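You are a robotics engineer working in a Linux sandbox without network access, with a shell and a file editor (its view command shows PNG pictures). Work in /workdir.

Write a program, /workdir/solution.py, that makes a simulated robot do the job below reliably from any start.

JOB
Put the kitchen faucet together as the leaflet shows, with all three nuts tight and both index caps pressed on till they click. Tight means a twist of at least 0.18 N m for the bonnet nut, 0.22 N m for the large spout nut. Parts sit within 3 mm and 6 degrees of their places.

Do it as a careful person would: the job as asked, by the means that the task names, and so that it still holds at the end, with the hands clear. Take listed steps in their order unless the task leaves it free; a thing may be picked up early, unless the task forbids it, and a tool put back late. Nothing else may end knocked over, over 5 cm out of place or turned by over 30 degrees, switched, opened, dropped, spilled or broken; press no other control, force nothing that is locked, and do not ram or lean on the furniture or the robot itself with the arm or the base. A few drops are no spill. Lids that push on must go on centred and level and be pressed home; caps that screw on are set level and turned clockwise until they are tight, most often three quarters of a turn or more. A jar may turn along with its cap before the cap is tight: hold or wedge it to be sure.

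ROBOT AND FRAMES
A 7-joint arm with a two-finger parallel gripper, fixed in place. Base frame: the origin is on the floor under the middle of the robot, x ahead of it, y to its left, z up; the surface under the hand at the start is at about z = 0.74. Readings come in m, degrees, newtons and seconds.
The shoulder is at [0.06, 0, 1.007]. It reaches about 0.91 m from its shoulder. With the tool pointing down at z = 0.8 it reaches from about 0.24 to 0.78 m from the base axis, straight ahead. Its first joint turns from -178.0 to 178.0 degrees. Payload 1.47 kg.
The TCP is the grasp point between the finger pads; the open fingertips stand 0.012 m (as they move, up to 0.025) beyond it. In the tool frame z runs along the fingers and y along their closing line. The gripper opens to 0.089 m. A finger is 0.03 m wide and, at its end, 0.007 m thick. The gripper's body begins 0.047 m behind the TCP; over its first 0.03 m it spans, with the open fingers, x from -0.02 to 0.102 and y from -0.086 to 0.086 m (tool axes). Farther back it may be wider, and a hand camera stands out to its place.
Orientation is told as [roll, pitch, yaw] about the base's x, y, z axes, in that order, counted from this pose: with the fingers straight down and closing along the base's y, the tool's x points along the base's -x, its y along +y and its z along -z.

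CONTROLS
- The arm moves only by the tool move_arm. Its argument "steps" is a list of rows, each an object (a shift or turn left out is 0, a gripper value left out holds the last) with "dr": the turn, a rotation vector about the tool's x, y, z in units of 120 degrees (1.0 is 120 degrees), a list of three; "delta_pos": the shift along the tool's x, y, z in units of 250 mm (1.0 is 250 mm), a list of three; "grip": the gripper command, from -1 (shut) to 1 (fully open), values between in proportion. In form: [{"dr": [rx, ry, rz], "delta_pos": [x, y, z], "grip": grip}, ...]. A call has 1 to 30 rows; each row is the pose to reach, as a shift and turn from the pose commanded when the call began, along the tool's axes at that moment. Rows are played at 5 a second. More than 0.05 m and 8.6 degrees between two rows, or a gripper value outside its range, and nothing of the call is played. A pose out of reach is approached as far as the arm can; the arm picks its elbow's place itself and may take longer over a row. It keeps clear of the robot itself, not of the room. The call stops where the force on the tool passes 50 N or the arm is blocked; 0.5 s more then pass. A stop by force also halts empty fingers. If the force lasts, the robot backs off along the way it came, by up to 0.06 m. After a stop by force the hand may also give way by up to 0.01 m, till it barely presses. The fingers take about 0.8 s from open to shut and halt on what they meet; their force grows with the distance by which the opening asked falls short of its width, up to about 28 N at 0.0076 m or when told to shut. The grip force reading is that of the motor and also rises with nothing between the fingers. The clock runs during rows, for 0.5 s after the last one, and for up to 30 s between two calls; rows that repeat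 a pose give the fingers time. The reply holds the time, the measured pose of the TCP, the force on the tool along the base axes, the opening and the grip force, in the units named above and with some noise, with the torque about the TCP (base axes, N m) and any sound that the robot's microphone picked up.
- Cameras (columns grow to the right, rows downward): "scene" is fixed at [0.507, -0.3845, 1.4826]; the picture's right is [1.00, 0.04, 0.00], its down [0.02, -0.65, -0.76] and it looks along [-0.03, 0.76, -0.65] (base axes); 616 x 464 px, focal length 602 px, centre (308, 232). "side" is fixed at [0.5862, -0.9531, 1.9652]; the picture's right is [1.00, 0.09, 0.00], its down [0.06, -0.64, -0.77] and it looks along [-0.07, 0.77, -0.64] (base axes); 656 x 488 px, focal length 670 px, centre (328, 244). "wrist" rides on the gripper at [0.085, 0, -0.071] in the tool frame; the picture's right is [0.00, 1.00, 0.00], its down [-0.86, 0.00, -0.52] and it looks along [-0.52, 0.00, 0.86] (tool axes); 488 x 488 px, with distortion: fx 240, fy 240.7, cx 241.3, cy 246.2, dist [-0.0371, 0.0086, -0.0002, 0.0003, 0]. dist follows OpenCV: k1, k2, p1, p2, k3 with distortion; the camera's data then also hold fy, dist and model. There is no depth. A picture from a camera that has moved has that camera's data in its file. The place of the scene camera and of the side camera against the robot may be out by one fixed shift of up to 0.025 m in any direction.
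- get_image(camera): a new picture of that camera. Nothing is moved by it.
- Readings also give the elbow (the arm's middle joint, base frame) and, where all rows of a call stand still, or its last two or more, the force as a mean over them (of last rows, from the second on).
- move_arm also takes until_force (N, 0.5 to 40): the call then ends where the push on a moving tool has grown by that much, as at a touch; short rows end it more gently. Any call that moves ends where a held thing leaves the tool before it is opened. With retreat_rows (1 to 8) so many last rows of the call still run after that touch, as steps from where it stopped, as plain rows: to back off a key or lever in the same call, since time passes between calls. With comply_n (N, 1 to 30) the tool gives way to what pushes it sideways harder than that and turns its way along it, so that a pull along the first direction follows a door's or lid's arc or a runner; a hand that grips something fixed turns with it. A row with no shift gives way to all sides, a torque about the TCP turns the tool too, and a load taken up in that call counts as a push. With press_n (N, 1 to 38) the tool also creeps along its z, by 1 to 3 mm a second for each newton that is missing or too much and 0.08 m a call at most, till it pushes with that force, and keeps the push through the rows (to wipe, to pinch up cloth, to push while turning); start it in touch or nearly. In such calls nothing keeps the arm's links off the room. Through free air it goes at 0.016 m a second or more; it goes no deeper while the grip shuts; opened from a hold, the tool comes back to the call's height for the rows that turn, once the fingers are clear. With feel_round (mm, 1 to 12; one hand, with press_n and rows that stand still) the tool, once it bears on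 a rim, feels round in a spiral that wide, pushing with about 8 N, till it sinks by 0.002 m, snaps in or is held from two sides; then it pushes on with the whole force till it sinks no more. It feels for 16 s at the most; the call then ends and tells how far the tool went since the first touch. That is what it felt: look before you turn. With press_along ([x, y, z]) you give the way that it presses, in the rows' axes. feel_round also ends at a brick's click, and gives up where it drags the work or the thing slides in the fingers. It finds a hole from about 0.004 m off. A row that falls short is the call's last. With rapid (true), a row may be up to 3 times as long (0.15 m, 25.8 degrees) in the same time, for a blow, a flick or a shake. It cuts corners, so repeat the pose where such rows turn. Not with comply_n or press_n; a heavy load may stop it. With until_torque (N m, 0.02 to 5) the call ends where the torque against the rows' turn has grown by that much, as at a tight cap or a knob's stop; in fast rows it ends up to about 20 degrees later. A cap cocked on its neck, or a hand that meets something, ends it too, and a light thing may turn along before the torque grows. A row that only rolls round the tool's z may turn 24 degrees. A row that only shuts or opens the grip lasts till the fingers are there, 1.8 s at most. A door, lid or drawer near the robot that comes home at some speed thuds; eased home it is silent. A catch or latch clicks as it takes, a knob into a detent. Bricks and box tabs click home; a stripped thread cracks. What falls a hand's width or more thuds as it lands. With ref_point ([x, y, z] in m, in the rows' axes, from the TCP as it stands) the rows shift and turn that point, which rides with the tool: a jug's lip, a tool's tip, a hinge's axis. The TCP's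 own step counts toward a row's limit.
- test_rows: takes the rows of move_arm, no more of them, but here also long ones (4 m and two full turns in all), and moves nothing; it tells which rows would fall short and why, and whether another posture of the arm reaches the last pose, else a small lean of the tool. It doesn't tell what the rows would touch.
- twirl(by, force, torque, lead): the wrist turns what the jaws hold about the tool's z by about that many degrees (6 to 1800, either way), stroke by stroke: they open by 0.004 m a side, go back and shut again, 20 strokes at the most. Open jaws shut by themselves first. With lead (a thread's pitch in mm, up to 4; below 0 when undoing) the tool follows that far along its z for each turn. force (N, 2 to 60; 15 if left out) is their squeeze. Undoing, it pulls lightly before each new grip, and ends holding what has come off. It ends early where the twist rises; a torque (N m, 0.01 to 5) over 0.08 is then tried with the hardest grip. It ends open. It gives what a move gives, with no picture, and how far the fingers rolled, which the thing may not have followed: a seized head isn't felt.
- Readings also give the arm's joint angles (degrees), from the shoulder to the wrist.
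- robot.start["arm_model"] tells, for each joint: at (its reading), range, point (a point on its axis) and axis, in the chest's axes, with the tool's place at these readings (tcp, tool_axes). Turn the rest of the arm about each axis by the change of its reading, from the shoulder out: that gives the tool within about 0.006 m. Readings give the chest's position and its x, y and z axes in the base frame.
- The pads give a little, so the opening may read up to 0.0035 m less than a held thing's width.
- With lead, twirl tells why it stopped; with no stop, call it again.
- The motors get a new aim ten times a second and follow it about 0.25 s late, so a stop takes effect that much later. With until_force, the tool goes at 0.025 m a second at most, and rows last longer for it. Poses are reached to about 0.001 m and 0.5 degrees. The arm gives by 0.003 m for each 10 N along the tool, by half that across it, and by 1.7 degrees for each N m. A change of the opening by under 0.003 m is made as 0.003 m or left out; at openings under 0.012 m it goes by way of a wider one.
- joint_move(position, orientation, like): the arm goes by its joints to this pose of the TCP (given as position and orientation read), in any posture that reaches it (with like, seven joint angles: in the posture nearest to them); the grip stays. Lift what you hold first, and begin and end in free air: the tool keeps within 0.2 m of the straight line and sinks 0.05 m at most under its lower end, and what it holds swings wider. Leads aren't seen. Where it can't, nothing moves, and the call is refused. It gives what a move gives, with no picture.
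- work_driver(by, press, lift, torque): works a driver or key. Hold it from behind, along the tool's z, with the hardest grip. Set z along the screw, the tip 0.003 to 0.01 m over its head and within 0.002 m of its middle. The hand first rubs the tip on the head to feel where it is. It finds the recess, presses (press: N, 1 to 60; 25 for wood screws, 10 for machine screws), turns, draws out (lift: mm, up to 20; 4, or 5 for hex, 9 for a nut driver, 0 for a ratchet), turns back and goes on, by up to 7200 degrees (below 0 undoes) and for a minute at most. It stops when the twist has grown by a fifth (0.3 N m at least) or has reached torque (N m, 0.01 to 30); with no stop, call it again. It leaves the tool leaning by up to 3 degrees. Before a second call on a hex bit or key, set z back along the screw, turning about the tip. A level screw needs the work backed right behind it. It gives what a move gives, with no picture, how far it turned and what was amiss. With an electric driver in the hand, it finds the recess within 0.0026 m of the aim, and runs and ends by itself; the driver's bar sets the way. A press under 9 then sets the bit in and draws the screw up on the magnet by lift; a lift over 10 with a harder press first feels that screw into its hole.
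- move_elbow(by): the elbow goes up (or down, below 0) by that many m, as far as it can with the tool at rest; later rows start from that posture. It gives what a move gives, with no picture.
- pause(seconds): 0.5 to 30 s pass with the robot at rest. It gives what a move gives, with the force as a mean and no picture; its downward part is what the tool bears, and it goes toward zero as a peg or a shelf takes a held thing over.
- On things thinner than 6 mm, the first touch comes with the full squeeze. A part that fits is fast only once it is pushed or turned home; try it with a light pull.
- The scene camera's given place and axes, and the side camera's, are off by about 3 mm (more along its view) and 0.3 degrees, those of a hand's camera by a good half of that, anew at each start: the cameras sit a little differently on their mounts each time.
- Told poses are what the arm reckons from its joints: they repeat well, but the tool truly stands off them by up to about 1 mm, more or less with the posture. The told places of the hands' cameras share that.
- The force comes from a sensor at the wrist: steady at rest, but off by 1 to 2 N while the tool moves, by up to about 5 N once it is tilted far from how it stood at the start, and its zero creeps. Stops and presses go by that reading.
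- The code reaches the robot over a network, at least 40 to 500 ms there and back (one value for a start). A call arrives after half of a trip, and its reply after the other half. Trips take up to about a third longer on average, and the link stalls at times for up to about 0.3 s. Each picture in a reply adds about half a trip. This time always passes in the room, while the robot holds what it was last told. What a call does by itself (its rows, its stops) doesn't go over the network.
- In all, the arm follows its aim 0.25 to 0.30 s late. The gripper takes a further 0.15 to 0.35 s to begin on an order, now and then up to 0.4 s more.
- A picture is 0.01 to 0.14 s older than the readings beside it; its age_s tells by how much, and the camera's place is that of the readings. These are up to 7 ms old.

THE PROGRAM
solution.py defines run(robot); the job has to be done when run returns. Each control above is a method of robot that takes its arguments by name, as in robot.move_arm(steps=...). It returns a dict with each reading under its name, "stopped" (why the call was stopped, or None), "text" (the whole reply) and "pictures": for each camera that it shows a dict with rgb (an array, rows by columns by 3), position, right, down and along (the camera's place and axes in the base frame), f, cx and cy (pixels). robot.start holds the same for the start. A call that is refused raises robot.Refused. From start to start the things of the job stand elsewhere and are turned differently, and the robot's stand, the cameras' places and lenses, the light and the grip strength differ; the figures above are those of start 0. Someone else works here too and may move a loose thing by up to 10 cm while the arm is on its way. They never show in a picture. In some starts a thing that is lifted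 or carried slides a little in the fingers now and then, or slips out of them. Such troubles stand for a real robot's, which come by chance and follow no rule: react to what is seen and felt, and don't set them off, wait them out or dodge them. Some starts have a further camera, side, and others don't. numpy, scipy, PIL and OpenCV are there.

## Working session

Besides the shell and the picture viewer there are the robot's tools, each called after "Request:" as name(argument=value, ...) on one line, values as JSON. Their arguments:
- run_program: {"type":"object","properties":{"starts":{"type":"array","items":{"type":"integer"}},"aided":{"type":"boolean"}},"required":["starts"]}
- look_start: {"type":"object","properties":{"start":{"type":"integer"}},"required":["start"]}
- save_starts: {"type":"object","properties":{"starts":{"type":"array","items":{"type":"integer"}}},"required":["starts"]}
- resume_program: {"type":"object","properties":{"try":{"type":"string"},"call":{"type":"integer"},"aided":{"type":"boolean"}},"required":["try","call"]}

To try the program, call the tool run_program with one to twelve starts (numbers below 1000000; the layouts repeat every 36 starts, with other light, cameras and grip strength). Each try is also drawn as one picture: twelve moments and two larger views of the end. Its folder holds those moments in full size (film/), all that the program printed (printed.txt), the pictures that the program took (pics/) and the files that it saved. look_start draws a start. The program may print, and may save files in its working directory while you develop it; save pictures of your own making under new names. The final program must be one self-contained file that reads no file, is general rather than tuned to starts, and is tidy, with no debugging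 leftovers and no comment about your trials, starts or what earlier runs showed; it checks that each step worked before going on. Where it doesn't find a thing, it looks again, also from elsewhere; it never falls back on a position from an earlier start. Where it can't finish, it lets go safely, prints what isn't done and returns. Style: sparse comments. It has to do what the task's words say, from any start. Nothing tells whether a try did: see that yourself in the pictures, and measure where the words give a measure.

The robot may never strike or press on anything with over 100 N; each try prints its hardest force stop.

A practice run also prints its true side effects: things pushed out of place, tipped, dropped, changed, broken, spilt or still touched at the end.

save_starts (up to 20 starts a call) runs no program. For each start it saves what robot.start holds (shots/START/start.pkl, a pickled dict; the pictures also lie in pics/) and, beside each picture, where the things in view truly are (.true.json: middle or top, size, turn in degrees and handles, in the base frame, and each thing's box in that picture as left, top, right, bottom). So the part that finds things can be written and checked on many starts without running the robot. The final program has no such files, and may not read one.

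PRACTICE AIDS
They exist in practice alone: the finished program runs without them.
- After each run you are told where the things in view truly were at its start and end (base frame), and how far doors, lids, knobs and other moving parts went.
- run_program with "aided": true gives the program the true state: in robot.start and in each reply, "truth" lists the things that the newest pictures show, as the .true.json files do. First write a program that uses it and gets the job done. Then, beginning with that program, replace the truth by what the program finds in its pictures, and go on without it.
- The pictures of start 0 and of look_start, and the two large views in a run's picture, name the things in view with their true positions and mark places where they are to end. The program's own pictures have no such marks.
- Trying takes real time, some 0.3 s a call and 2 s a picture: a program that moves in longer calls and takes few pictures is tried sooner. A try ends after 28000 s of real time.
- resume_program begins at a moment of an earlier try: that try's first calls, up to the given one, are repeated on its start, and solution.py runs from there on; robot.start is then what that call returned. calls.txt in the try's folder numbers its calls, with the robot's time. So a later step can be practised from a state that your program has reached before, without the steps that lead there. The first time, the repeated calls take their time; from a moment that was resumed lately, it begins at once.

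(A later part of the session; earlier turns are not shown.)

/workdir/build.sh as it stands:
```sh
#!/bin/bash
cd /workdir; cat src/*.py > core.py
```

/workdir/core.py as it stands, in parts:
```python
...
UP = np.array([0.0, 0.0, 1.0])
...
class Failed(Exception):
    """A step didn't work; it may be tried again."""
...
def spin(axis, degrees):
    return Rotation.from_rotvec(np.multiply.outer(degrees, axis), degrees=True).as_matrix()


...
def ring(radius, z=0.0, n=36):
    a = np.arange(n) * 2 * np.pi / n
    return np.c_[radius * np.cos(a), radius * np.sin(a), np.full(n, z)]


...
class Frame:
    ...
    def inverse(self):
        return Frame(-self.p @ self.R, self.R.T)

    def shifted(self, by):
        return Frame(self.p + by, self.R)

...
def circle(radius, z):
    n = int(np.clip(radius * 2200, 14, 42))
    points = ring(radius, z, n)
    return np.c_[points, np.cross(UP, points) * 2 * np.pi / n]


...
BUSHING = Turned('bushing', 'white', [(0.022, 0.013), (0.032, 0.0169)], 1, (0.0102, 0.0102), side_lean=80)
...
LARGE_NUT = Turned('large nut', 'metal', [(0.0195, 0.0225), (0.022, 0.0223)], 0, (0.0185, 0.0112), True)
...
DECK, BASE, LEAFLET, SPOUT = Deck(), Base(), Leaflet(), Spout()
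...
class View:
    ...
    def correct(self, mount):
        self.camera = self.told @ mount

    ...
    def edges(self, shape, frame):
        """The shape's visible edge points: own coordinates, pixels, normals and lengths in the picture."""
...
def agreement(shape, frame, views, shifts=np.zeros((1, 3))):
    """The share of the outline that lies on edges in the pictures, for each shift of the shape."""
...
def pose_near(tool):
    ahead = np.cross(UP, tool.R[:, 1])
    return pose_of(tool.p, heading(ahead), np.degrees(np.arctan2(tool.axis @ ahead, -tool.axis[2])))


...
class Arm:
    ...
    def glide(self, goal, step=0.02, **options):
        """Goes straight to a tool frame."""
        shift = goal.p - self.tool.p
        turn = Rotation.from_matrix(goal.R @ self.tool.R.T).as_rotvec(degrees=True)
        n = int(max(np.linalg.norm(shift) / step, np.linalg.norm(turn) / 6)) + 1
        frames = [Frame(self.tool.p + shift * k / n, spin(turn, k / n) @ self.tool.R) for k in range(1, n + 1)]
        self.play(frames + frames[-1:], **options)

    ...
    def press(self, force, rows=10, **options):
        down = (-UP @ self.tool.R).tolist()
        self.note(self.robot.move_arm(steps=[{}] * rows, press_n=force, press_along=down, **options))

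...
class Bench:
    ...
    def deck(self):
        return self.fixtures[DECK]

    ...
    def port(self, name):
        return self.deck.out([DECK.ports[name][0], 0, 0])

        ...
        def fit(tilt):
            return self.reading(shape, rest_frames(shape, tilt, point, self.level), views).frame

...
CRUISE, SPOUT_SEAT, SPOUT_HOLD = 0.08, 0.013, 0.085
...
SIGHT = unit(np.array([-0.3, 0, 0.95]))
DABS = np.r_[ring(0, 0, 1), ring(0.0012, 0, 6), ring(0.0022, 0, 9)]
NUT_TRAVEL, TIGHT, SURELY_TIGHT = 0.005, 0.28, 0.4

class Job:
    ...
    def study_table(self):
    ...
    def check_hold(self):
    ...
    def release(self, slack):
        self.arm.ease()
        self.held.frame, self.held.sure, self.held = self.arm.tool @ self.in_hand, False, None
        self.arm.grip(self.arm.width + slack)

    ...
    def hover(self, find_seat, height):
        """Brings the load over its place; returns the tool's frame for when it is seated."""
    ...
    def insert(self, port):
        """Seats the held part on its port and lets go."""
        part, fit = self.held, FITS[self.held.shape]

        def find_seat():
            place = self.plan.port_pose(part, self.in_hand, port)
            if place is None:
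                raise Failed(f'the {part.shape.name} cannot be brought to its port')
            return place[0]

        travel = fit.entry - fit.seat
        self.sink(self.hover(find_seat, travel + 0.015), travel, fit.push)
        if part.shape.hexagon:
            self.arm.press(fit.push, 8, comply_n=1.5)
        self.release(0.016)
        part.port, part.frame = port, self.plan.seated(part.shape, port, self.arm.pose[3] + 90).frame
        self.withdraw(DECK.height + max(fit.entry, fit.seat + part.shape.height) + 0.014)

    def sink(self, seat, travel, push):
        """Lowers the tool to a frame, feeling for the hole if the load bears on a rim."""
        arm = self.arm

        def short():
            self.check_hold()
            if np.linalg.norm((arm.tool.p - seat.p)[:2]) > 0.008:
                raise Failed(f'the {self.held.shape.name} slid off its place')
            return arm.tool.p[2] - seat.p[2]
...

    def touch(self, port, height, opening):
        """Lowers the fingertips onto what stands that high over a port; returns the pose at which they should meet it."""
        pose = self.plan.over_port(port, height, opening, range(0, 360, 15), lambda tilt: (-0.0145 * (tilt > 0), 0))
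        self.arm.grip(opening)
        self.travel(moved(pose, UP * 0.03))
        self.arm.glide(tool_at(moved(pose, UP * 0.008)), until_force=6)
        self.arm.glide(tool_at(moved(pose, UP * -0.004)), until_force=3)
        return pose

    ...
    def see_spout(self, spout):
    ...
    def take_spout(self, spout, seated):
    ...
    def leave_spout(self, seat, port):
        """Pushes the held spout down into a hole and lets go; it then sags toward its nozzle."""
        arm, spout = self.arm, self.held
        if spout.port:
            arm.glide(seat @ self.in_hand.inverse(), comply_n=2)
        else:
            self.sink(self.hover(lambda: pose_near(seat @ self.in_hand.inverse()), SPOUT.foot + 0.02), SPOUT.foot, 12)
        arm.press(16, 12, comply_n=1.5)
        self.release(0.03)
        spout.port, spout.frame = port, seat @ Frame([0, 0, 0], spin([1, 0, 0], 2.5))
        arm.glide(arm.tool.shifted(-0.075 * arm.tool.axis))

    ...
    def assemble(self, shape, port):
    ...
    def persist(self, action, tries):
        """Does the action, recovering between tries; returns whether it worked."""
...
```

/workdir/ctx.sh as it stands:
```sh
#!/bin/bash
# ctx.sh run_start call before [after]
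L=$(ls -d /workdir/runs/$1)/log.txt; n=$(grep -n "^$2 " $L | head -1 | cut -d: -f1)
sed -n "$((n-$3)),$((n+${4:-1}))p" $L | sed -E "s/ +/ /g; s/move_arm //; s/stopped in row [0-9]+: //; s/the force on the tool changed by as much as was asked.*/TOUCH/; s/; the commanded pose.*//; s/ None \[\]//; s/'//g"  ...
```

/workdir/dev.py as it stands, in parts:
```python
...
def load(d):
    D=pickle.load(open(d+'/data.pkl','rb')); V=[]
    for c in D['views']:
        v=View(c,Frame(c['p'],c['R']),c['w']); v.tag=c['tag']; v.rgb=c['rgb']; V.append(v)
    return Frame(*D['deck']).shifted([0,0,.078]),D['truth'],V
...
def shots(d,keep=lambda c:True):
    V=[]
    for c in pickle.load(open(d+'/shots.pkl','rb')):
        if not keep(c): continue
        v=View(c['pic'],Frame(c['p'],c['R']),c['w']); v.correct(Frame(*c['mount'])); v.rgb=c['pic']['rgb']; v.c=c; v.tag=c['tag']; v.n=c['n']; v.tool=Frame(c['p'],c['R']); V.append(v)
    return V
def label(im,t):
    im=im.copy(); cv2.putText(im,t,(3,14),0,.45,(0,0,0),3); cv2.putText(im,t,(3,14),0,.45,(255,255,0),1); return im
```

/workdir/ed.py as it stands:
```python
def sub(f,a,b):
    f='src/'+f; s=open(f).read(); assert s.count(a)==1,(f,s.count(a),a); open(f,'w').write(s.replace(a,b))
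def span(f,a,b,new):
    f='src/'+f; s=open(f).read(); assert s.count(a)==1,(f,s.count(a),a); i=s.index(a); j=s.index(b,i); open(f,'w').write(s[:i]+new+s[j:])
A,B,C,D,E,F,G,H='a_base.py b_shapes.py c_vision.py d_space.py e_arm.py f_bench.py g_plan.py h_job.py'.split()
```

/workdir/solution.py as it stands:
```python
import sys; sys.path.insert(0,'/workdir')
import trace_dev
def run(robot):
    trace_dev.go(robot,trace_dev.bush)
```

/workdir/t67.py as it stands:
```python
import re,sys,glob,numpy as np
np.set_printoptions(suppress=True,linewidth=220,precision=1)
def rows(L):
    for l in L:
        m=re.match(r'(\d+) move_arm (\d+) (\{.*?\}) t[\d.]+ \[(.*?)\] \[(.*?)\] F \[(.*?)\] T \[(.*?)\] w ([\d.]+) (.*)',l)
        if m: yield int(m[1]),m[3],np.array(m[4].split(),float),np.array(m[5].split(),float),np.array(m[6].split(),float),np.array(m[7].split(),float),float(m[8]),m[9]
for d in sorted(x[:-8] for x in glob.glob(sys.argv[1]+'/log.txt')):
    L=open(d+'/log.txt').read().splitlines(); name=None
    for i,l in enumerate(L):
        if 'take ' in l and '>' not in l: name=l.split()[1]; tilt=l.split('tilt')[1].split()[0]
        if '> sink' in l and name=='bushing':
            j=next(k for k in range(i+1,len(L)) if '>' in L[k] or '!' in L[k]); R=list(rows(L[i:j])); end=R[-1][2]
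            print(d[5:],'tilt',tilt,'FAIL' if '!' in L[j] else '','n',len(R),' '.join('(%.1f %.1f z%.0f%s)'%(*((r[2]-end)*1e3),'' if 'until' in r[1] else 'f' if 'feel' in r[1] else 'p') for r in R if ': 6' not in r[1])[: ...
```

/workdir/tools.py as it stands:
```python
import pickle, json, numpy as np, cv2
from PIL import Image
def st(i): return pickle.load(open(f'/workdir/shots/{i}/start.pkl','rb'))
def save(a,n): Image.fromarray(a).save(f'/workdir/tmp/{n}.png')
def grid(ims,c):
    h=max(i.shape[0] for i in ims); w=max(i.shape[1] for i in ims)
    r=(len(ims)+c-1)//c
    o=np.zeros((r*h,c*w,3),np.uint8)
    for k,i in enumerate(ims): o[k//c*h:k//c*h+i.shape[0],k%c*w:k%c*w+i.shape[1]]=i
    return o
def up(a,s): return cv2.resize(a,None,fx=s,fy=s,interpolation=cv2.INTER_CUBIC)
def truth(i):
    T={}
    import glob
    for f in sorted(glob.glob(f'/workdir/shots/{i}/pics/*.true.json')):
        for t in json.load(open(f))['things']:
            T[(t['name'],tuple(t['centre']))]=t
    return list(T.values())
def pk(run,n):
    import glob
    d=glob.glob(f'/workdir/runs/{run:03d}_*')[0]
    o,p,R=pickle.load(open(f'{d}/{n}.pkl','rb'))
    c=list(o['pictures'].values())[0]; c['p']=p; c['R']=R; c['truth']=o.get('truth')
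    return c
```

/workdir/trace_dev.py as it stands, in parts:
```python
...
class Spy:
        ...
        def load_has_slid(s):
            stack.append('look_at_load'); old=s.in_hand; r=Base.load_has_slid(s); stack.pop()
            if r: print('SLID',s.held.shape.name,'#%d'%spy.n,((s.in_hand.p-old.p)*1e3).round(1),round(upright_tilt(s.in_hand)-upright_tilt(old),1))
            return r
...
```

```bash
cd /workdir && cat > t68.py <<'E'
import re,sys,glob,numpy as np
from collections import defaultdict
exec(open('t67.py').read().split('for d in')[0])
out=defaultdict(list)
for d in sorted(x[:-8] for x in glob.glob(sys.argv[1]+'/log.txt')):
    L=open(d+'/log.txt').read().splitlines(); name=None
    for i,l in enumerate(L):
        if 'take ' in l and '>' not in l: name=' '.join(re.findall('[a-z]+',l.split('tilt')[0])[1:]).replace('hot ','').replace('cold ','')
        if '> sink' in l:
            j=next(k for k in range(i+1,len(L)) if '>' in L[k] or '!' in L[k]); R=list(rows(L[i:j])); end=R[-1][2]
            out[name].append(''.join('%.0f%s'%((r[2]-end)[2]*1e3,'t' if 'until' in r[1] else 'F' if 'feel' in r[1] and 'None' not in r[-1][:5] else 'f' if 'feel' in r[1] else 'p') for r in R if ': 6' not in r[1])[-30:]+'!'*('!' in L[j]))
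for k,v in out.items(): print(k,' '.join(v))
E
python3 t68.py 'runs/028_*'; ./ctx.sh 028_start203 846 32 22 | cut -c1-170
```

```text
cartridge 21t0F 21t0F 24t0F 21t0F 23t0F 21t0F 20t0F 21t0F 21t0F 21t0F 21t0F 21t0F 24t0F 23t0F 21t0F 21t0F 24t0F 20t0F 22t13F0p 21t0F 24t0F 22t16f0p 21t0F 20t0F
bushing t23t23t22t23t22t22t22t23t10t0f t23t23t22t22t22t22t22t22t20t0F 0t 23t23t23t23t23t22t23t13t0f 23t23t23t23t23t23t23t23t11t0F t9t9t7t6f3p2F1p2p4t1F1p0F-0p0p! t23t23t23t23t22t23t22t23t22t0F t10t10t10t10t10t10t10t9t9t7f0p! 0t 21t0t 0t t24t23t23t23t23t21t19F14p10F0p 0t 22t0t
bonnet nut 0t0p 0t0p 0t0F0p0p 0t0p 4t0F0p 32t0f0p 0t0p 0t0p 0t0p 32t0f0p 4t0F0p 33t0f0p 0t0p 0t0p 33t1F1p0f0p 0t0p 0t0p 0t0p 0t0p 0t0p 0t0p 32t0F0p 0t0p 0t0p
large nut 0t0p 0t0p 0t0p 0t0p 0t0p 4t0F0p 0t0p 0t0p 0t0p 0t0p 0t0p 1t0f0p0p
knob 0t 0t 0t 0t 0t 0t 34t0f 35t0F 0t 0t 23t0f 34t0F 0t 0t 34t0F 34t0F 11t0F 0t 0t 0t 0t 0t 34t0F 0t
cap 0t 0t 0t 0t 0t 0t 0t 0t 0t 0t 0t 8t0F 8t0F 0t 8t0F 0t 0t 0t 8t0F 8t0F 5t0F 0t 0t 0t
spout 0t0p 19f-20p3p-6t-20f-20p-20f-21p0p! 34t0F0p 33t-0F0p 0t0p 34t34f33p51p33t0F0p 34t34f33p52p33t8F0p 29t0f0p 2t0p 32t0F0p0f0p0p 0t0p 31t0F0p 0t0p 0t0p
818 13 {} t1354.1 [0.736 0.0868 0.9895] [ -0.3 39.9 -120.5] F [ 1.2 -0.2 0. ] T [0.02 0.14 0.11] w 0.0503
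819 get_image {camera: wrist}
 > take_spout spout #819 t1354
820 8 {} t1357.2 [0.7308 0.2278 1.0342] [ 0.5 45.4 -166.7] F [ 1.7 -1.2 0.6] T [0.08 0.23 0.13] w 0.0503
821 8 {} t1360.3 [0.7511 0.2433 0.9025] [ -0.5 60.4 155. ] F [1.1 0. 0.7] T [ 0.04 0.17 -0.06] w 0.0503
822 1 {} t1362.0 [0.7511 0.2433 0.9026] [ -0.6 60.4 155. ] F [1.2 0. 0.6] T [ 0.03 0.16 -0.07] w 0.0503
823 5 {until_force: 6} t1365.9 [0.8107 0.2148 0.8648] [ -2.7 60.9 152.9] F [ 1.2 -0.1 0.7] T [ 0.04 0.17 -0.05] w 0.0503
824 2 {} t1366.9 [0.8116 0.2138 0.8663] [ -2.5 60.4 153.1] F [ 1. -0.2 0.6] T [ 0.05 0.16 -0.03] w 0.0503
 take spout 1 tilt 60 [0.02 0.02]
825 1 {} t1369.0 [0.8115 0.2141 0.8662] [ -2.4 60.4 153.2] F [ 1. -0.5 0.9] T [ 0.04 0.2 -0.04] w 0.0195
826 11 {comply_n: 1} t1371.9 [0.8109 0.2134 0.9113] [ -3.3 60.9 152.5] F [ 1.3 0.1 -1.4] T [ 0.08 0.13 -0.08] w 0.0203
827 get_image {camera: wrist}
 > leave_spout middle #827 t1372
828 3 {} t1373.5 [0.8108 0.2136 0.9454] [ 0.1 60.6 155.5] F [ 1.1 -0.1 -1.3] T [ 0.11 0.13 -0.05] w 0.0203
829 move_elbow 0 {by: 0.042702386058180775} t1375.0 [0.8109 0.2136 0.9459] [ 0. 60.6 155.4] F [ 1. 0.1 -1.5] T [ 0.08 0.09 -0.07] w 0.0207
830 11 {} t1378.0 [0.6522 0.3181 1.0219] [ 0.3 59.9 158.5] F [ 1.2 0.2 -1.5] T [ 0.07 0.13 -0.09] w 0.0203
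831 6 {} t1379.9 [0.6045 0.4025 0.9747] [ -0.2 60. 154.8] F [ 1.3 -0.2 -1.2] T [ 0.11 0.15 -0.07] w 0.0203
832 get_image {camera: wrist}
 > sink #832 t1380
833 2 {until_force: 6} t1381.7 [0.6054 0.4022 0.9589] [ -0.2 59.5 154.8] F [ 1.1 0. -1.2] T [ 0.1 0.13 -0.06] w 0.0203
834 3 {until_force: 2.5} t1383.7 [0.6048 0.4037 0.9334] [ -0.1 59.8 154.9] F [2.1 0.7 0.3] T [ 0.18 0. -0.07] w 0.0203 TOUCH
835 10 {press_n: 12, feel_round: 3} t1401.3 [0.6063 0.4033 0.9321] [ 0.3 59.7 154.9] F [-0.8 -0.2 6.2] T [ 0.1 0.23 -0.04] w 0.0199
836 20 {press_n: 12, comply_n: 1.5} t1405.9 [0.6049 0.4028 0.9319] [ -0.8 60.3 154.3] F [1.4 0.6 9.6] T [ 0.13 0.16 -0.08] w 0.0199
837 10 {press_n: 12, feel_round: 3} t1422.8 [0.6061 0.4028 0.9315] [ -0.1 60.2 153.6] F [-1.6 0. 6.8] T [ 0.03 0.27 -0.09] w 0.0195
838 20 {press_n: 12, comply_n: 1.5} t1427.5 [0.6049 0.4027 0.9313] [ -0.5 60.9 153.9] F [-0.8 -0.4 9.4] T [ 0.06 0.25 -0.07] w 0.0195
839 9 {comply_n: 1.5} t1429.9 [0.6051 0.402 0.9535] [ -0.8 61.2 153.6] F [-1.2 -1. -1.2] T [-0.02 0.37 -0.07] w 0.0191
840 2 {until_force: 6} t1431.0 [0.6058 0.4021 0.9584] [ -0.6 60.4 154.8] F [ 2.1 -1.8 -1.9] T [-0.21 -0.06 -0.1 ] w 0.0191
841 3 {until_force: 2.5} t1432.6 [0.6058 0.402 0.9452] [ -0.6 60.3 154.5] F [ 3.4 -1.8 -1.2] T [-0.12 -0.13 -0.09] w 0.0191 TOUCH
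842 10 {press_n: 12, feel_round: 5} t1450.7 [0.6046 0.3982 0.9311] [ -2.9 60.1 154.5] F [3.8 3. 4.2] T [ 0.28 -0.23 -0.05] w 0.0191
843 20 {press_n: 12, comply_n: 1.5} t1455.3 [0.6059 0.4002 0.9311] [ -0.5 60. 156.4] F [ 2.6 2.5 10.5] T [ 0.27 -0.28 -0.1 ] w 0.0191
844 10 {press_n: 12, feel_round: 5} t1472.2 [0.6077 0.3993 0.9311] [ -0.9 58.7 159.7] F [-2. 7.7 3.7] T [0.64 0.21 0.04] w 0.0191
845 20 {press_n: 12, comply_n: 1.5} t1476.8 [0.606 0.4048 0.9303] [ 3.8 61.1 161.5] F [-0.7 2.7 10.6] T [ 0.49 0.21 -0.1 ] w 0.0191
846 9 {comply_n: 1.5} t1479.3 [0.6069 0.4049 0.951 ] [ 4.1 61.4 161.8] F [-0.7 2.4 -1.3] T [ 0.37 0.33 -0.06] w 0.0191
 ! sink the spout did not go into its place
 > recover #846 t1479
 > free_hand #846 t1479
847 pause 0 {seconds: 0.5} t1480.4 [0.6071 0.4048 0.951 ] [ 4.1 61.3 161.8] F [-0.5 2.8 -1.5] T [ 0.38 0.3 -0.09] w 0.0191
 > leave_spout #847 t1480
848 6 {} t1482.5 [0.6558 0.3332 1.0158] [ 0.8 62.7 157. ] F [ 1.4 -0.1 -1.6] T [ 0.08 0.1 -0.07] w 0.0191
849 8 {} t1484.8 [0.7766 0.2431 0.9986] [ 0.3 62. 158.8] F [ 1.1 0.2 -1.5] T [ 0.07 0.11 -0.08] w 0.0191
850 5 {} t1486.6 [0.8131 0.2143 0.9223] [ 0.1 59.3 155.4] F [ 1. 0.1 -1.8] T [ 0.08 0.07 -0.07] w 0.0191
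851 get_image {camera: wrist}
852 3 {} t1488.2 [0.8125 0.2142 0.9597] [ 0. 59.5 155.2] F [ 1.2 0.2 -2. ] T [ 0.04 0.07 -0.1 ] w 0.0191
853 1 {} t1489.1 [0.8109 0.2156 0.9624] [ 0.1 60.6 155.3] F [ 1.4 0.2 -1.9] T [ 0.06 0.08 -0.09] w 0.0191
854 2 {} t1490.4 [0.8097 0.2186 0.9372] [ -0.5 68.6 154.8] F [ 1. 0.5 -1.7] T [ 0.05 0.07 -0.11] w 0.0191
855 get_image {camera: wrist}
 > sink #855 t1490
856 2 {until_force: 6} t1492.2 [0.8102 0.2164 0.9204] [ 0.7 68.8 155.9] F [ 1.2 0.4 -1.5] T [ 0.06 0.09 -0.12] w 0.0191
857 3 {until_force: 2.5} t1493.7 [0.81 0.2163 0.9099] [ 0.2 69. 155.4] F [1.3 0. 0.5] T [ 0.05 0.1 -0.11] w 0.0191 TOUCH
858 10 {press_n: 12, feel_round: 3} t1504.1 [0.8101 0.2174 0.8762] [ 0.3 67.3 155.3] F [ 0.9 -0.4 0.8] T [ 0.05 0.18 -0.09] w 0.0191 it sank and bears again, or is held f
859 12 {press_n: 16, comply_n: 1.5} t1507.2 [0.8111 0.2174 0.8761] [ 0.3 67.2 155.1] F [ 0.7 -0.3 13.6] T [ 0.13 0.16 -0.07] w 0.0191
 > release #859 t1507
860 8 {press_n: 1, comply_n: 1} t1509.4 [0.8103 0.2172 0.8762] [ -0.1 67.8 154.8] F [ 0.3 0. -1.3] T [ 0.07 0.27 -0.1 ] w 0.0191
861 1 {} t1510.9 [0.8104 0.2174 0.877 ] [ -0.1 67.8 154.8] F [1.1 0.3 0.5] T [ 0. 0.11 -0.11] w 0.0495
862 5 {} t1512.5 [0.7479 0.2467 0.9055] [ -0.1 67.8 154.8] F [1.2 0.2 0.5] T [ 0.02 0.13 -0.09] w 0.0495
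```

```bash
cd /workdir && cat > /tmp/e2.py <<'E'
from ed import *
span(H,"    def sink(self, seat, travel, push):","    def touch(self, port",'''    def sink(self, seat, travel, push, light):
        """Lowers the tool to a frame, feeling for the hole if the load bears on a rim; lightly, if it would tip."""
        arm = self.arm

        def short():
            self.check_hold()
            if np.linalg.norm((arm.tool.p - seat.p)[:2]) > 0.008:
                raise Failed(f'the {self.held.shape.name} slid off its place')
            return arm.tool.p[2] - seat.p[2]

        for spiral, force in ((3, 3), (5, 3), (5, push)) if light else ((3, push), (5, push)):
            arm.glide(seat.shifted(UP * (travel + 0.004)), until_force=6)
            if light:
                arm.glide(seat.shifted(UP * (travel - 0.003)), 0.001, until_force=1.5)
            if not arm.stopped:
                arm.glide(seat.shifted(-UP * 0.002), until_force=2.5)
            before, caught = np.inf, False
            while 0.002 < short() < before - 0.0015:
                before = short()
                arm.press(force, feel_round=spiral)
                caught = bool(arm.stopped)
                if short() > 0.002 and (caught or short() < travel - 0.002):
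                    arm.press(push, 20, comply_n=1.5)
            # A load that has slid down in the fingers bottoms out early.
            if short() < (0.6 * travel if light else min(0.012, 0.6 * travel) if caught else 0.003):
                return
            arm.glide(arm.tool.shifted(UP * (travel + 0.012 - short())), 0.005, comply_n=1.5)
        raise Failed(f'the {self.held.shape.name} did not go into its place')

''')
sub(H,"travel + 0.015), travel, fit.push)","travel + 0.015), travel, fit.push, part.shape is BUSHING)")
sub(H,"SPOUT.foot + 0.02), SPOUT.foot, 12)","SPOUT.foot + 0.02), SPOUT.foot, 12, True)")
sub(H,"DABS = np.r_[ring(0, 0, 1), ring(0.0012, 0, 6), ring(0.0022, 0, 9)]\n","")
E
PYTHONPATH=/workdir python3 /tmp/e2.py && ./build.sh && cat >> trace_dev.py <<'E'

def spouts(job):
    """insert the spout many times"""
    spy=job.robot; rng=np.random.default_rng(int(abs(spy.start['pictures']['scene']['position'][0])*1e6)); job.study_table(); B=job.bench; arm=job.arm
    for sh in (BUSHING,LARGE_NUT): job.persist(lambda:job.assemble(sh,'middle'),4)
    spout,seated=B.spout,Frame(B.port('middle')+UP*SPOUT_SEAT,B.deck.R)
    job.see_spout(spout); job.take_spout(spout,seated)
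    for k in range(16):
        arm.glide(arm.tool.shifted(UP*(SPOUT.foot+.012)),.005,comply_n=1); job.check_hold(); job.load_has_slid()
        a=rng.uniform(0,6.28); off=np.r_[np.cos(a),np.sin(a),0]*rng.uniform(.0005,.002)
        seat=job.hover(lambda:pose_near(seated@job.in_hand.inverse()),SPOUT.foot+.02); n=spy.n; t=spy.t
        T=[x for x in spy.truth if 'goose' in x['name']]
        try: job.sink(seat.shifted(off),SPOUT.foot,12,k%2==0); r='ok'
        except Failed as e: r=str(e)
        print('LH'[k%2],(off@seat.R[:,:2]*1e3).round(1),r,spy.n-n,round(spy.t-t),((arm.tool.p-seat.p)*1e3).round(1),'tilt',T and T[0]['tilt'])
        if r!='ok': break
        arm.press(16,12,comply_n=1.5); job.release(.03); spout.port,spout.frame='middle',seated@Frame([0,0,0],spin([1,0,0],2.5))
        arm.glide(arm.tool.shifted(-.075*arm.tool.axis)); job.see_spout(spout); job.take_spout(spout,seated)
E
sed -i 's/trace_dev.bush/trace_dev.spouts/' solution.py
```

```text
(no output)
```

Request:
run_program(starts=[203,205,206,207], aided=true)

```text
start 203: the program ran to its end; ended at 477 s after 245 calls; force stops 0; side effects: faucet spout is still touched; picture: runs/031_start203/film.png
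truly, at the start (base frame, m): hot cartridge middle [0.423, 0.445, 0.777], turned -78.0 degrees; faucet knob middle [0.271, 0.533, 0.752], turned 63.0 degrees; cold cartridge middle [0.517, 0.656, 0.777], turned -113.0 degrees; faucet knob middle [0.568, 0.273, 0.752], turned -141.0 degrees; spout bushing middle [0.547, 0.351, 0.756], turned -58.0 degrees; gooseneck spout middle [0.78, 0.172, 0.852], turned -45.0 degrees; bonnet nut middle [0.402, 0.507, 0.752], turned 42.0 degrees; hot index cap middle [0.67, 0.131, 0.747], turned 2.0 degrees; bonnet nut middle [0.688, 0.21, 0.752], turned -121.0 degrees; cold index cap middle [0.508, 0.29, 0.747], turned -113.0 degrees; large spout nut middle [0.375, 0.391, 0.751], turned 41.0 degrees
truly, at the end (base frame, m): hot cartridge middle [0.423, 0.445, 0.777], turned -78.0 degrees; faucet knob middle [0.271, 0.533, 0.752], turned 63.0 degrees; cold cartridge middle [0.517, 0.656, 0.777], turned -113.0 degrees; faucet knob middle [0.568, 0.273, 0.752], turned -141.0 degrees; spout bushing middle [0.611, 0.399, 0.812], turned -56.0 degrees; gooseneck spout middle [0.569, 0.357, 0.943], turned -42.0 degrees; bonnet nut middle [0.402, 0.507, 0.752], turned 42.0 degrees; hot index cap middle [0.67, 0.131, 0.747], turned 2.0 degrees; bonnet nut middle [0.688, 0.21, 0.752], turned -121.0 degrees; cold index cap middle [0.508, 0.29, 0.747], turned -113.0 degrees; large spout nut middle [0.612, 0.399, 0.82], turned 5.0 degrees; faucet leaflet middle [0.731, 0.516, 0.873], turned -48.0 degrees
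truly, parts that move: vise jaw slides from 0 (shut) to 33 (open) mm: 0 at the start, 0 to 0 on the way, 0 at the end
height -0.4 -> 0.8180
SLID spout #222 [ 6.7  0.  11.1] -9.0
L [-0.4 -0. ] the spout did not go into its place [#245 sink] 18 84 [-6.5 -2.3 32.5] tilt 9
calls 245 time 477 cpu 18 pics 29

start 205: the program ran to its end; ended at 1301 s after 606 calls; force stops 0; side effects: faucet spout is still touched; picture: runs/031_start205/film.png
truly, at the start (base frame, m): hot cartridge middle [0.341, 0.359, 0.777], turned 116.0 degrees; faucet knob middle [0.313, 0.264, 0.752], turned -76.0 degrees; cold cartridge middle [0.323, 0.498, 0.777], turned 31.0 degrees; faucet knob middle [0.601, -0.041, 0.752], turned -30.0 degrees; spout bushing middle [0.53, 0.139, 0.756], turned 44.0 degrees; gooseneck spout middle [0.71, 0.031, 0.852], turned -45.0 degrees; bonnet nut middle [0.398, 0.245, 0.752], turned -49.0 degrees; hot index cap middle [0.499, 0.09, 0.747], turned -17.0 degrees; bonnet nut middle [0.657, 0.07, 0.752], turned -12.0 degrees; cold index cap middle [0.574, 0.101, 0.747], turned 58.0 degrees; large spout nut middle [0.467, 0.17, 0.751], turned 62.0 degrees
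truly, at the end (base frame, m): hot cartridge middle [0.341, 0.359, 0.777], turned 116.0 degrees; faucet knob middle [0.313, 0.264, 0.752], turned -76.0 degrees; cold cartridge middle [0.323, 0.498, 0.777], turned 31.0 degrees; faucet knob middle [0.601, -0.041, 0.752], turned -30.0 degrees; spout bushing middle [0.541, 0.257, 0.812], turned 57.0 degrees; gooseneck spout middle [0.501, 0.214, 0.904], turned -42.0 degrees; bonnet nut middle [0.398, 0.245, 0.752], turned -49.0 degrees; hot index cap middle [0.499, 0.09, 0.747], turned -17.0 degrees; bonnet nut middle [0.657, 0.07, 0.752], turned -12.0 degrees; cold index cap middle [0.574, 0.101, 0.747], turned 58.0 degrees; large spout nut middle [0.541, 0.258, 0.82], turned 56.0 degrees; faucet leaflet middle [0.688, 0.362, 0.873], turned -45.0 degrees; vise jaw middle [0.796, 0.618, 0.909], slid to 0.0 (shut 0.0, open 0.033)
truly, parts that move: vise jaw slides from 0 (shut) to 33 (open) mm: 0 at the start, 0 to 0 on the way, 0 at the end
height 0.9 -> 0.8186
L [0.9 0.2] ok 3 7 [ 1.  -1.2 -1.7] tilt 0
H [-0.7  0.7] ok 3 23 [-1.9 -1.6 -1.2] tilt 1
L [-0.6  0. ] ok 3 7 [-0.8 -0.1 -1.4] tilt 0
H [ 0.5 -1.2] ok 3 7 [ 1.4 -0.4 -1.7] tilt 0
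L [-0.3  1. ] ok 3 7 [-1.3 -0.5  1.1] tilt 0
SLID spout #354 [-5.9  0.6  3.6] 0.0
H [-0.   0.7] ok 3 23 [-0.8 -1.9 -8.5] tilt 1
L [ 0.3 -0.4] ok 4 28 [-3.   1.2 -0.7] tilt 0
H [ 0.5 -0.8] ok 3 7 [ 1.1  0.7 -1.1] tilt 0
L [0.1 0.7] ok 4 29 [-3.2 -2.5 -1.2] tilt 0
H [-0.1 -1. ] ok 3 15 [-3.8 -2.9 -0.9] tilt 0
L [-0.6  0.1] ok 4 29 [-2.6 -0.1 -2. ] tilt 0
H [0.1 1.7] ok 2 5 [-0.7 -1.5 -1.1] tilt 0
L [-0.8 -0.7] ok 4 14 [-1.1  0.6 -1. ] tilt 0
SLID spout #539 [-4.3  0.2  2.5] 0.0
H [ 0.8 -0.6] ok 3 8 [ 0.9  0.  -7.1] tilt 1
L [0.  0.6] ok 3 7 [ 0.6 -0.6 -0.7] tilt 0
H [-0.4 -1.4] ok 3 16 [-3.6 -3.  -0.8] tilt 0
calls 606 time 1300 cpu 35 pics 94

start 206: the program ran to its end; ended at 648 s after 324 calls; force stops 0; side effects: faucet spout is still touched; picture: runs/031_start206/film.png
truly, at the start (base frame, m): hot cartridge middle [0.514, 0.21, 0.777], turned 64.0 degrees; faucet knob middle [0.487, 0.291, 0.752], turned -137.0 degrees; cold cartridge middle [0.346, 0.349, 0.777], turned 6.0 degrees; faucet knob middle [0.664, 0.102, 0.752], turned -126.0 degrees; spout bushing middle [0.756, 0.065, 0.756], turned -116.0 degrees; gooseneck spout middle [0.851, 0.031, 0.852], turned -45.0 degrees; bonnet nut middle [0.528, 0.515, 0.752], turned 180.0 degrees; hot index cap middle [0.426, 0.228, 0.747], turned 2.0 degrees; bonnet nut middle [0.58, 0.192, 0.752], turned -81.0 degrees; cold index cap middle [0.609, 0.074, 0.747], turned 80.0 degrees; large spout nut middle [0.531, 0.382, 0.751], turned -130.0 degrees
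truly, at the end (base frame, m): hot cartridge middle [0.514, 0.21, 0.777], turned 64.0 degrees; faucet knob middle [0.487, 0.291, 0.752], turned -137.0 degrees; cold cartridge middle [0.346, 0.349, 0.777], turned 6.0 degrees; faucet knob middle [0.664, 0.102, 0.752], turned -126.0 degrees; spout bushing middle [0.682, 0.258, 0.812], turned -109.0 degrees; gooseneck spout middle [0.661, 0.216, 0.902], turned -40.0 degrees; bonnet nut middle [0.528, 0.515, 0.752], turned 180.0 degrees; hot index cap middle [0.426, 0.228, 0.747], turned 2.0 degrees; bonnet nut middle [0.58, 0.192, 0.752], turned -81.0 degrees; cold index cap middle [0.609, 0.074, 0.747], turned 80.0 degrees; large spout nut middle [0.682, 0.258, 0.82], turned -69.0 degrees; faucet leaflet middle [0.805, 0.384, 0.873], turned -45.0 degrees; vise jaw middle [0.938, 0.618, 0.909], slid to 0.0 (shut 0.0, open 0.033)
truly, parts that move: vise jaw slides from 0 (shut) to 33 (open) mm: 0 at the start, 0 to 0 on the way, 0 at the end
height -0.6 -> 0.8179
L [-0.2 -1.1] ok 4 13 [ 0.4  0.5 -1.5] tilt 0
H [ 0.8 -0.9] ok 3 7 [ 0.5 -0.2 -0.9] tilt 0
L [-0.4 -1.1] ok 3 12 [-0.7 -1.1 -0.9] tilt 0
SLID spout #284 [-10.5   0.7   1. ] 3.0
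H [ 0.5 -1.1] ok 3 17 [  0.    0.7 -10.7] tilt 3
SLID spout #306 [-11.5   0.7   1.4] 3.0
L [ 0.1 -1.4] the spout slid off its place [#324 sink] 16 76 [ 9.6 -0.5 -4.1] tilt 11
calls 324 time 648 cpu 17 pics 41

start 207: the program ran to its end; ended at 564 s after 312 calls; force stops 0; side effects: none; picture: runs/031_start207/film.png
truly, at the start (base frame, m): hot cartridge middle [0.457, 0.404, 0.777], turned -78.0 degrees; faucet knob middle [0.291, 0.675, 0.752], turned -83.0 degrees; cold cartridge middle [0.412, 0.484, 0.777], turned -47.0 degrees; faucet knob middle [0.731, 0.295, 0.752], turned -110.0 degrees; spout bushing middle [0.553, 0.362, 0.756], turned -51.0 degrees; gooseneck spout middle [0.745, 0.207, 0.852], turned -45.0 degrees; bonnet nut middle [0.314, 0.48, 0.752], turned -61.0 degrees; hot index cap middle [0.407, 0.428, 0.747], turned -167.0 degrees; bonnet nut middle [0.494, 0.321, 0.752], turned 173.0 degrees; cold index cap middle [0.585, 0.19, 0.747], turned 39.0 degrees; large spout nut middle [0.55, 0.276, 0.751], turned -138.0 degrees
truly, at the end (base frame, m): hot cartridge middle [0.457, 0.404, 0.777], turned -78.0 degrees; faucet knob middle [0.291, 0.675, 0.752], turned -83.0 degrees; cold cartridge middle [0.412, 0.484, 0.777], turned -47.0 degrees; faucet knob middle [0.731, 0.295, 0.752], turned -110.0 degrees; spout bushing middle [0.576, 0.434, 0.812], turned -57.0 degrees; gooseneck spout middle [0.569, 0.422, 0.776], turned 0.0 degrees; bonnet nut middle [0.314, 0.48, 0.752], turned -61.0 degrees; hot index cap middle [0.407, 0.428, 0.747], turned -167.0 degrees; bonnet nut middle [0.494, 0.321, 0.752], turned 173.0 degrees; cold index cap middle [0.585, 0.19, 0.747], turned 39.0 degrees; large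 spout nut middle [0.576, 0.435, 0.82], turned -127.0 degrees; faucet leaflet middle [0.714, 0.54, 0.873], turned -43.0 degrees
truly, parts that move: vise jaw slides from 0 (shut) to 33 (open) mm: 0 at the start, 0 to 0 on the way, 0 at the end
height -0.9 -> 0.8181
SLID spout #220 [-10.4   0.5   1.2] 3.0
L [-0.3 -0.3] ok 4 15 [ -3.4   0.  -12. ] tilt 3
H [ 0.1 -0.8] ok 3 7 [ 0.1 -0.6 -3. ] tilt 0
L [-0.6  1.1] ok 4 24 [-1.9  2.  -1.9] tilt 0
SLID spout #294 [ 6.9  0.1 15.9] -12.0
H [-0.  -0.7] ok 8 38 [-5.8  3.1 -5.4] tilt 13
Stopped: the spout is not where it was [#312 see_spout] [('hot cartridge', 'hot'), ('cold cartridge', 'cold')]
calls 312 time 564 cpu 16 pics 39
```

```bash
cd /workdir && cat show.py; cat dev.py | head -70; cat > t69.py <<'E'
from dev import *
ims=[]
for arg in sys.argv[1:]:
    run,ns=arg.split(':'); S=pickle.load(open('runs/%s/shots.pkl'%run,'rb'))
    for s in S:
        if s['n'] in eval('[%s]'%ns):
            tool=Frame(s['p'],s['R']); v=View(s['pic'],tool,s['w']); v.correct(Frame(*s['mount']))
            im=cv2.resize(s['pic']['rgb'],None,fx=1.25,fy=1.25,interpolation=cv2.INTER_CUBIC)
            if s['held']:
                fr=tool@Frame(*s['in_hand'])
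                for p in v.edges(SPOUT,fr)[1]: cv2.circle(im,tuple(((p+.5)*1.25-.5).round().astype(int)),1,(0,255,0),-1)
                a=agreement(SPOUT,fr,[v])[0]
            ims.append(label(im,'%s %d a%.2f'%(run[4:],s['n'],a)))
save(tile(ims,3),'a')
E
python3 t69.py 031_start203:222 031_start206:284,306 031_start207:220,294 031_start205:354
```

```text
from dev import *
# show.py run_start:call,call ...
ims=[]
for a in sys.argv[1:]:
    d,n=a.split(':'); S=pickle.load(open('runs/'+d+'/shots.pkl','rb'))
    for k in n.split(','):
        c=min(S,key=lambda c:abs(c['n']-int(k))); ims.append(label(c['pic']['rgb'],'%s %d %s'%(d.split('start')[1],c['n'],c['tag'].split('/')[-1])))
    del S
save(tile(ims,3 if len(ims)!=4 else 2),'a')
import sys; sys.path.insert(0,'/workdir')
from core import *
def true_deck(T):
    S=[t for t in T if 'goose' in t['name']][0]; R=spin(UP,S['yaw'])
    return Frame(np.r_[(R@[-0.279,0.04,0]+S['centre'])[:2],.74],R)
import pickle,glob,time
from tools import save,grid as tile,up
np.set_printoptions(suppress=True,linewidth=200,precision=4)
def load(d):
    D=pickle.load(open(d+'/data.pkl','rb')); V=[]
    for c in D['views']:
        v=View(c,Frame(c['p'],c['R']),c['w']); v.tag=c['tag']; v.rgb=c['rgb']; V.append(v)
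    return Frame(*D['deck']).shifted([0,0,.078]),D['truth'],V
def draw(v,items,centre=None,half=50,s=3):
    im=up(v.rgb,s).copy()
    for sh,fr in items:
        for u in v.edges(sh,fr)[1]: cv2.circle(im,tuple(np.rint((u+.5)*s-.5).astype(int).tolist()),1,(0,255,0),-1)
    if centre is None: return im
    u=((v.pixels(centre))*s).astype(int).clip(0,488*s); h=half*s
    return np.pad(im,((h,h),(h,h),(0,0)))[u[1]:u[1]+2*h,u[0]:u[0]+2*h]
def loadc(d):
    _,T,V=load(d); p,R,mp,mR=pickle.load(open(d+'/cal.pkl','rb'))
    for v in V: v.correct(Frame(mp,mR))
    return Frame(p,R),T,V
NAMES={'hot cartridge':HOT_CARTRIDGE,'cold cartridge':COLD_CARTRIDGE,'spout bushing':BUSHING,'bonnet nut':BONNET_NUT,'large spout nut':LARGE_NUT,'faucet knob':KNOB,'hot index cap':HOT_CAP,'cold index cap':COLD_CAP}
def true_parts(T):
    return [(NAMES[t['name']],Frame(t['centre'],spin(UP,t['yaw'])),t) for t in T if t['name'] in NAMES]
def shots(d,keep=lambda c:True):
    V=[]
    for c in pickle.load(open(d+'/shots.pkl','rb')):
        if not keep(c): continue
        v=View(c['pic'],Frame(c['p'],c['R']),c['w']); v.correct(Frame(*c['mount'])); v.rgb=c['pic']['rgb']; v.c=c; v.tag=c['tag']; v.n=c['n']; v.tool=Frame(c['p'],c['R']); V.append(v)
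    return V
def label(im,t):
    im=im.copy(); cv2.putText(im,t,(3,14),0,.45,(0,0,0),3); cv2.putText(im,t,(3,14),0,.45,(255,255,0),1); return im
```

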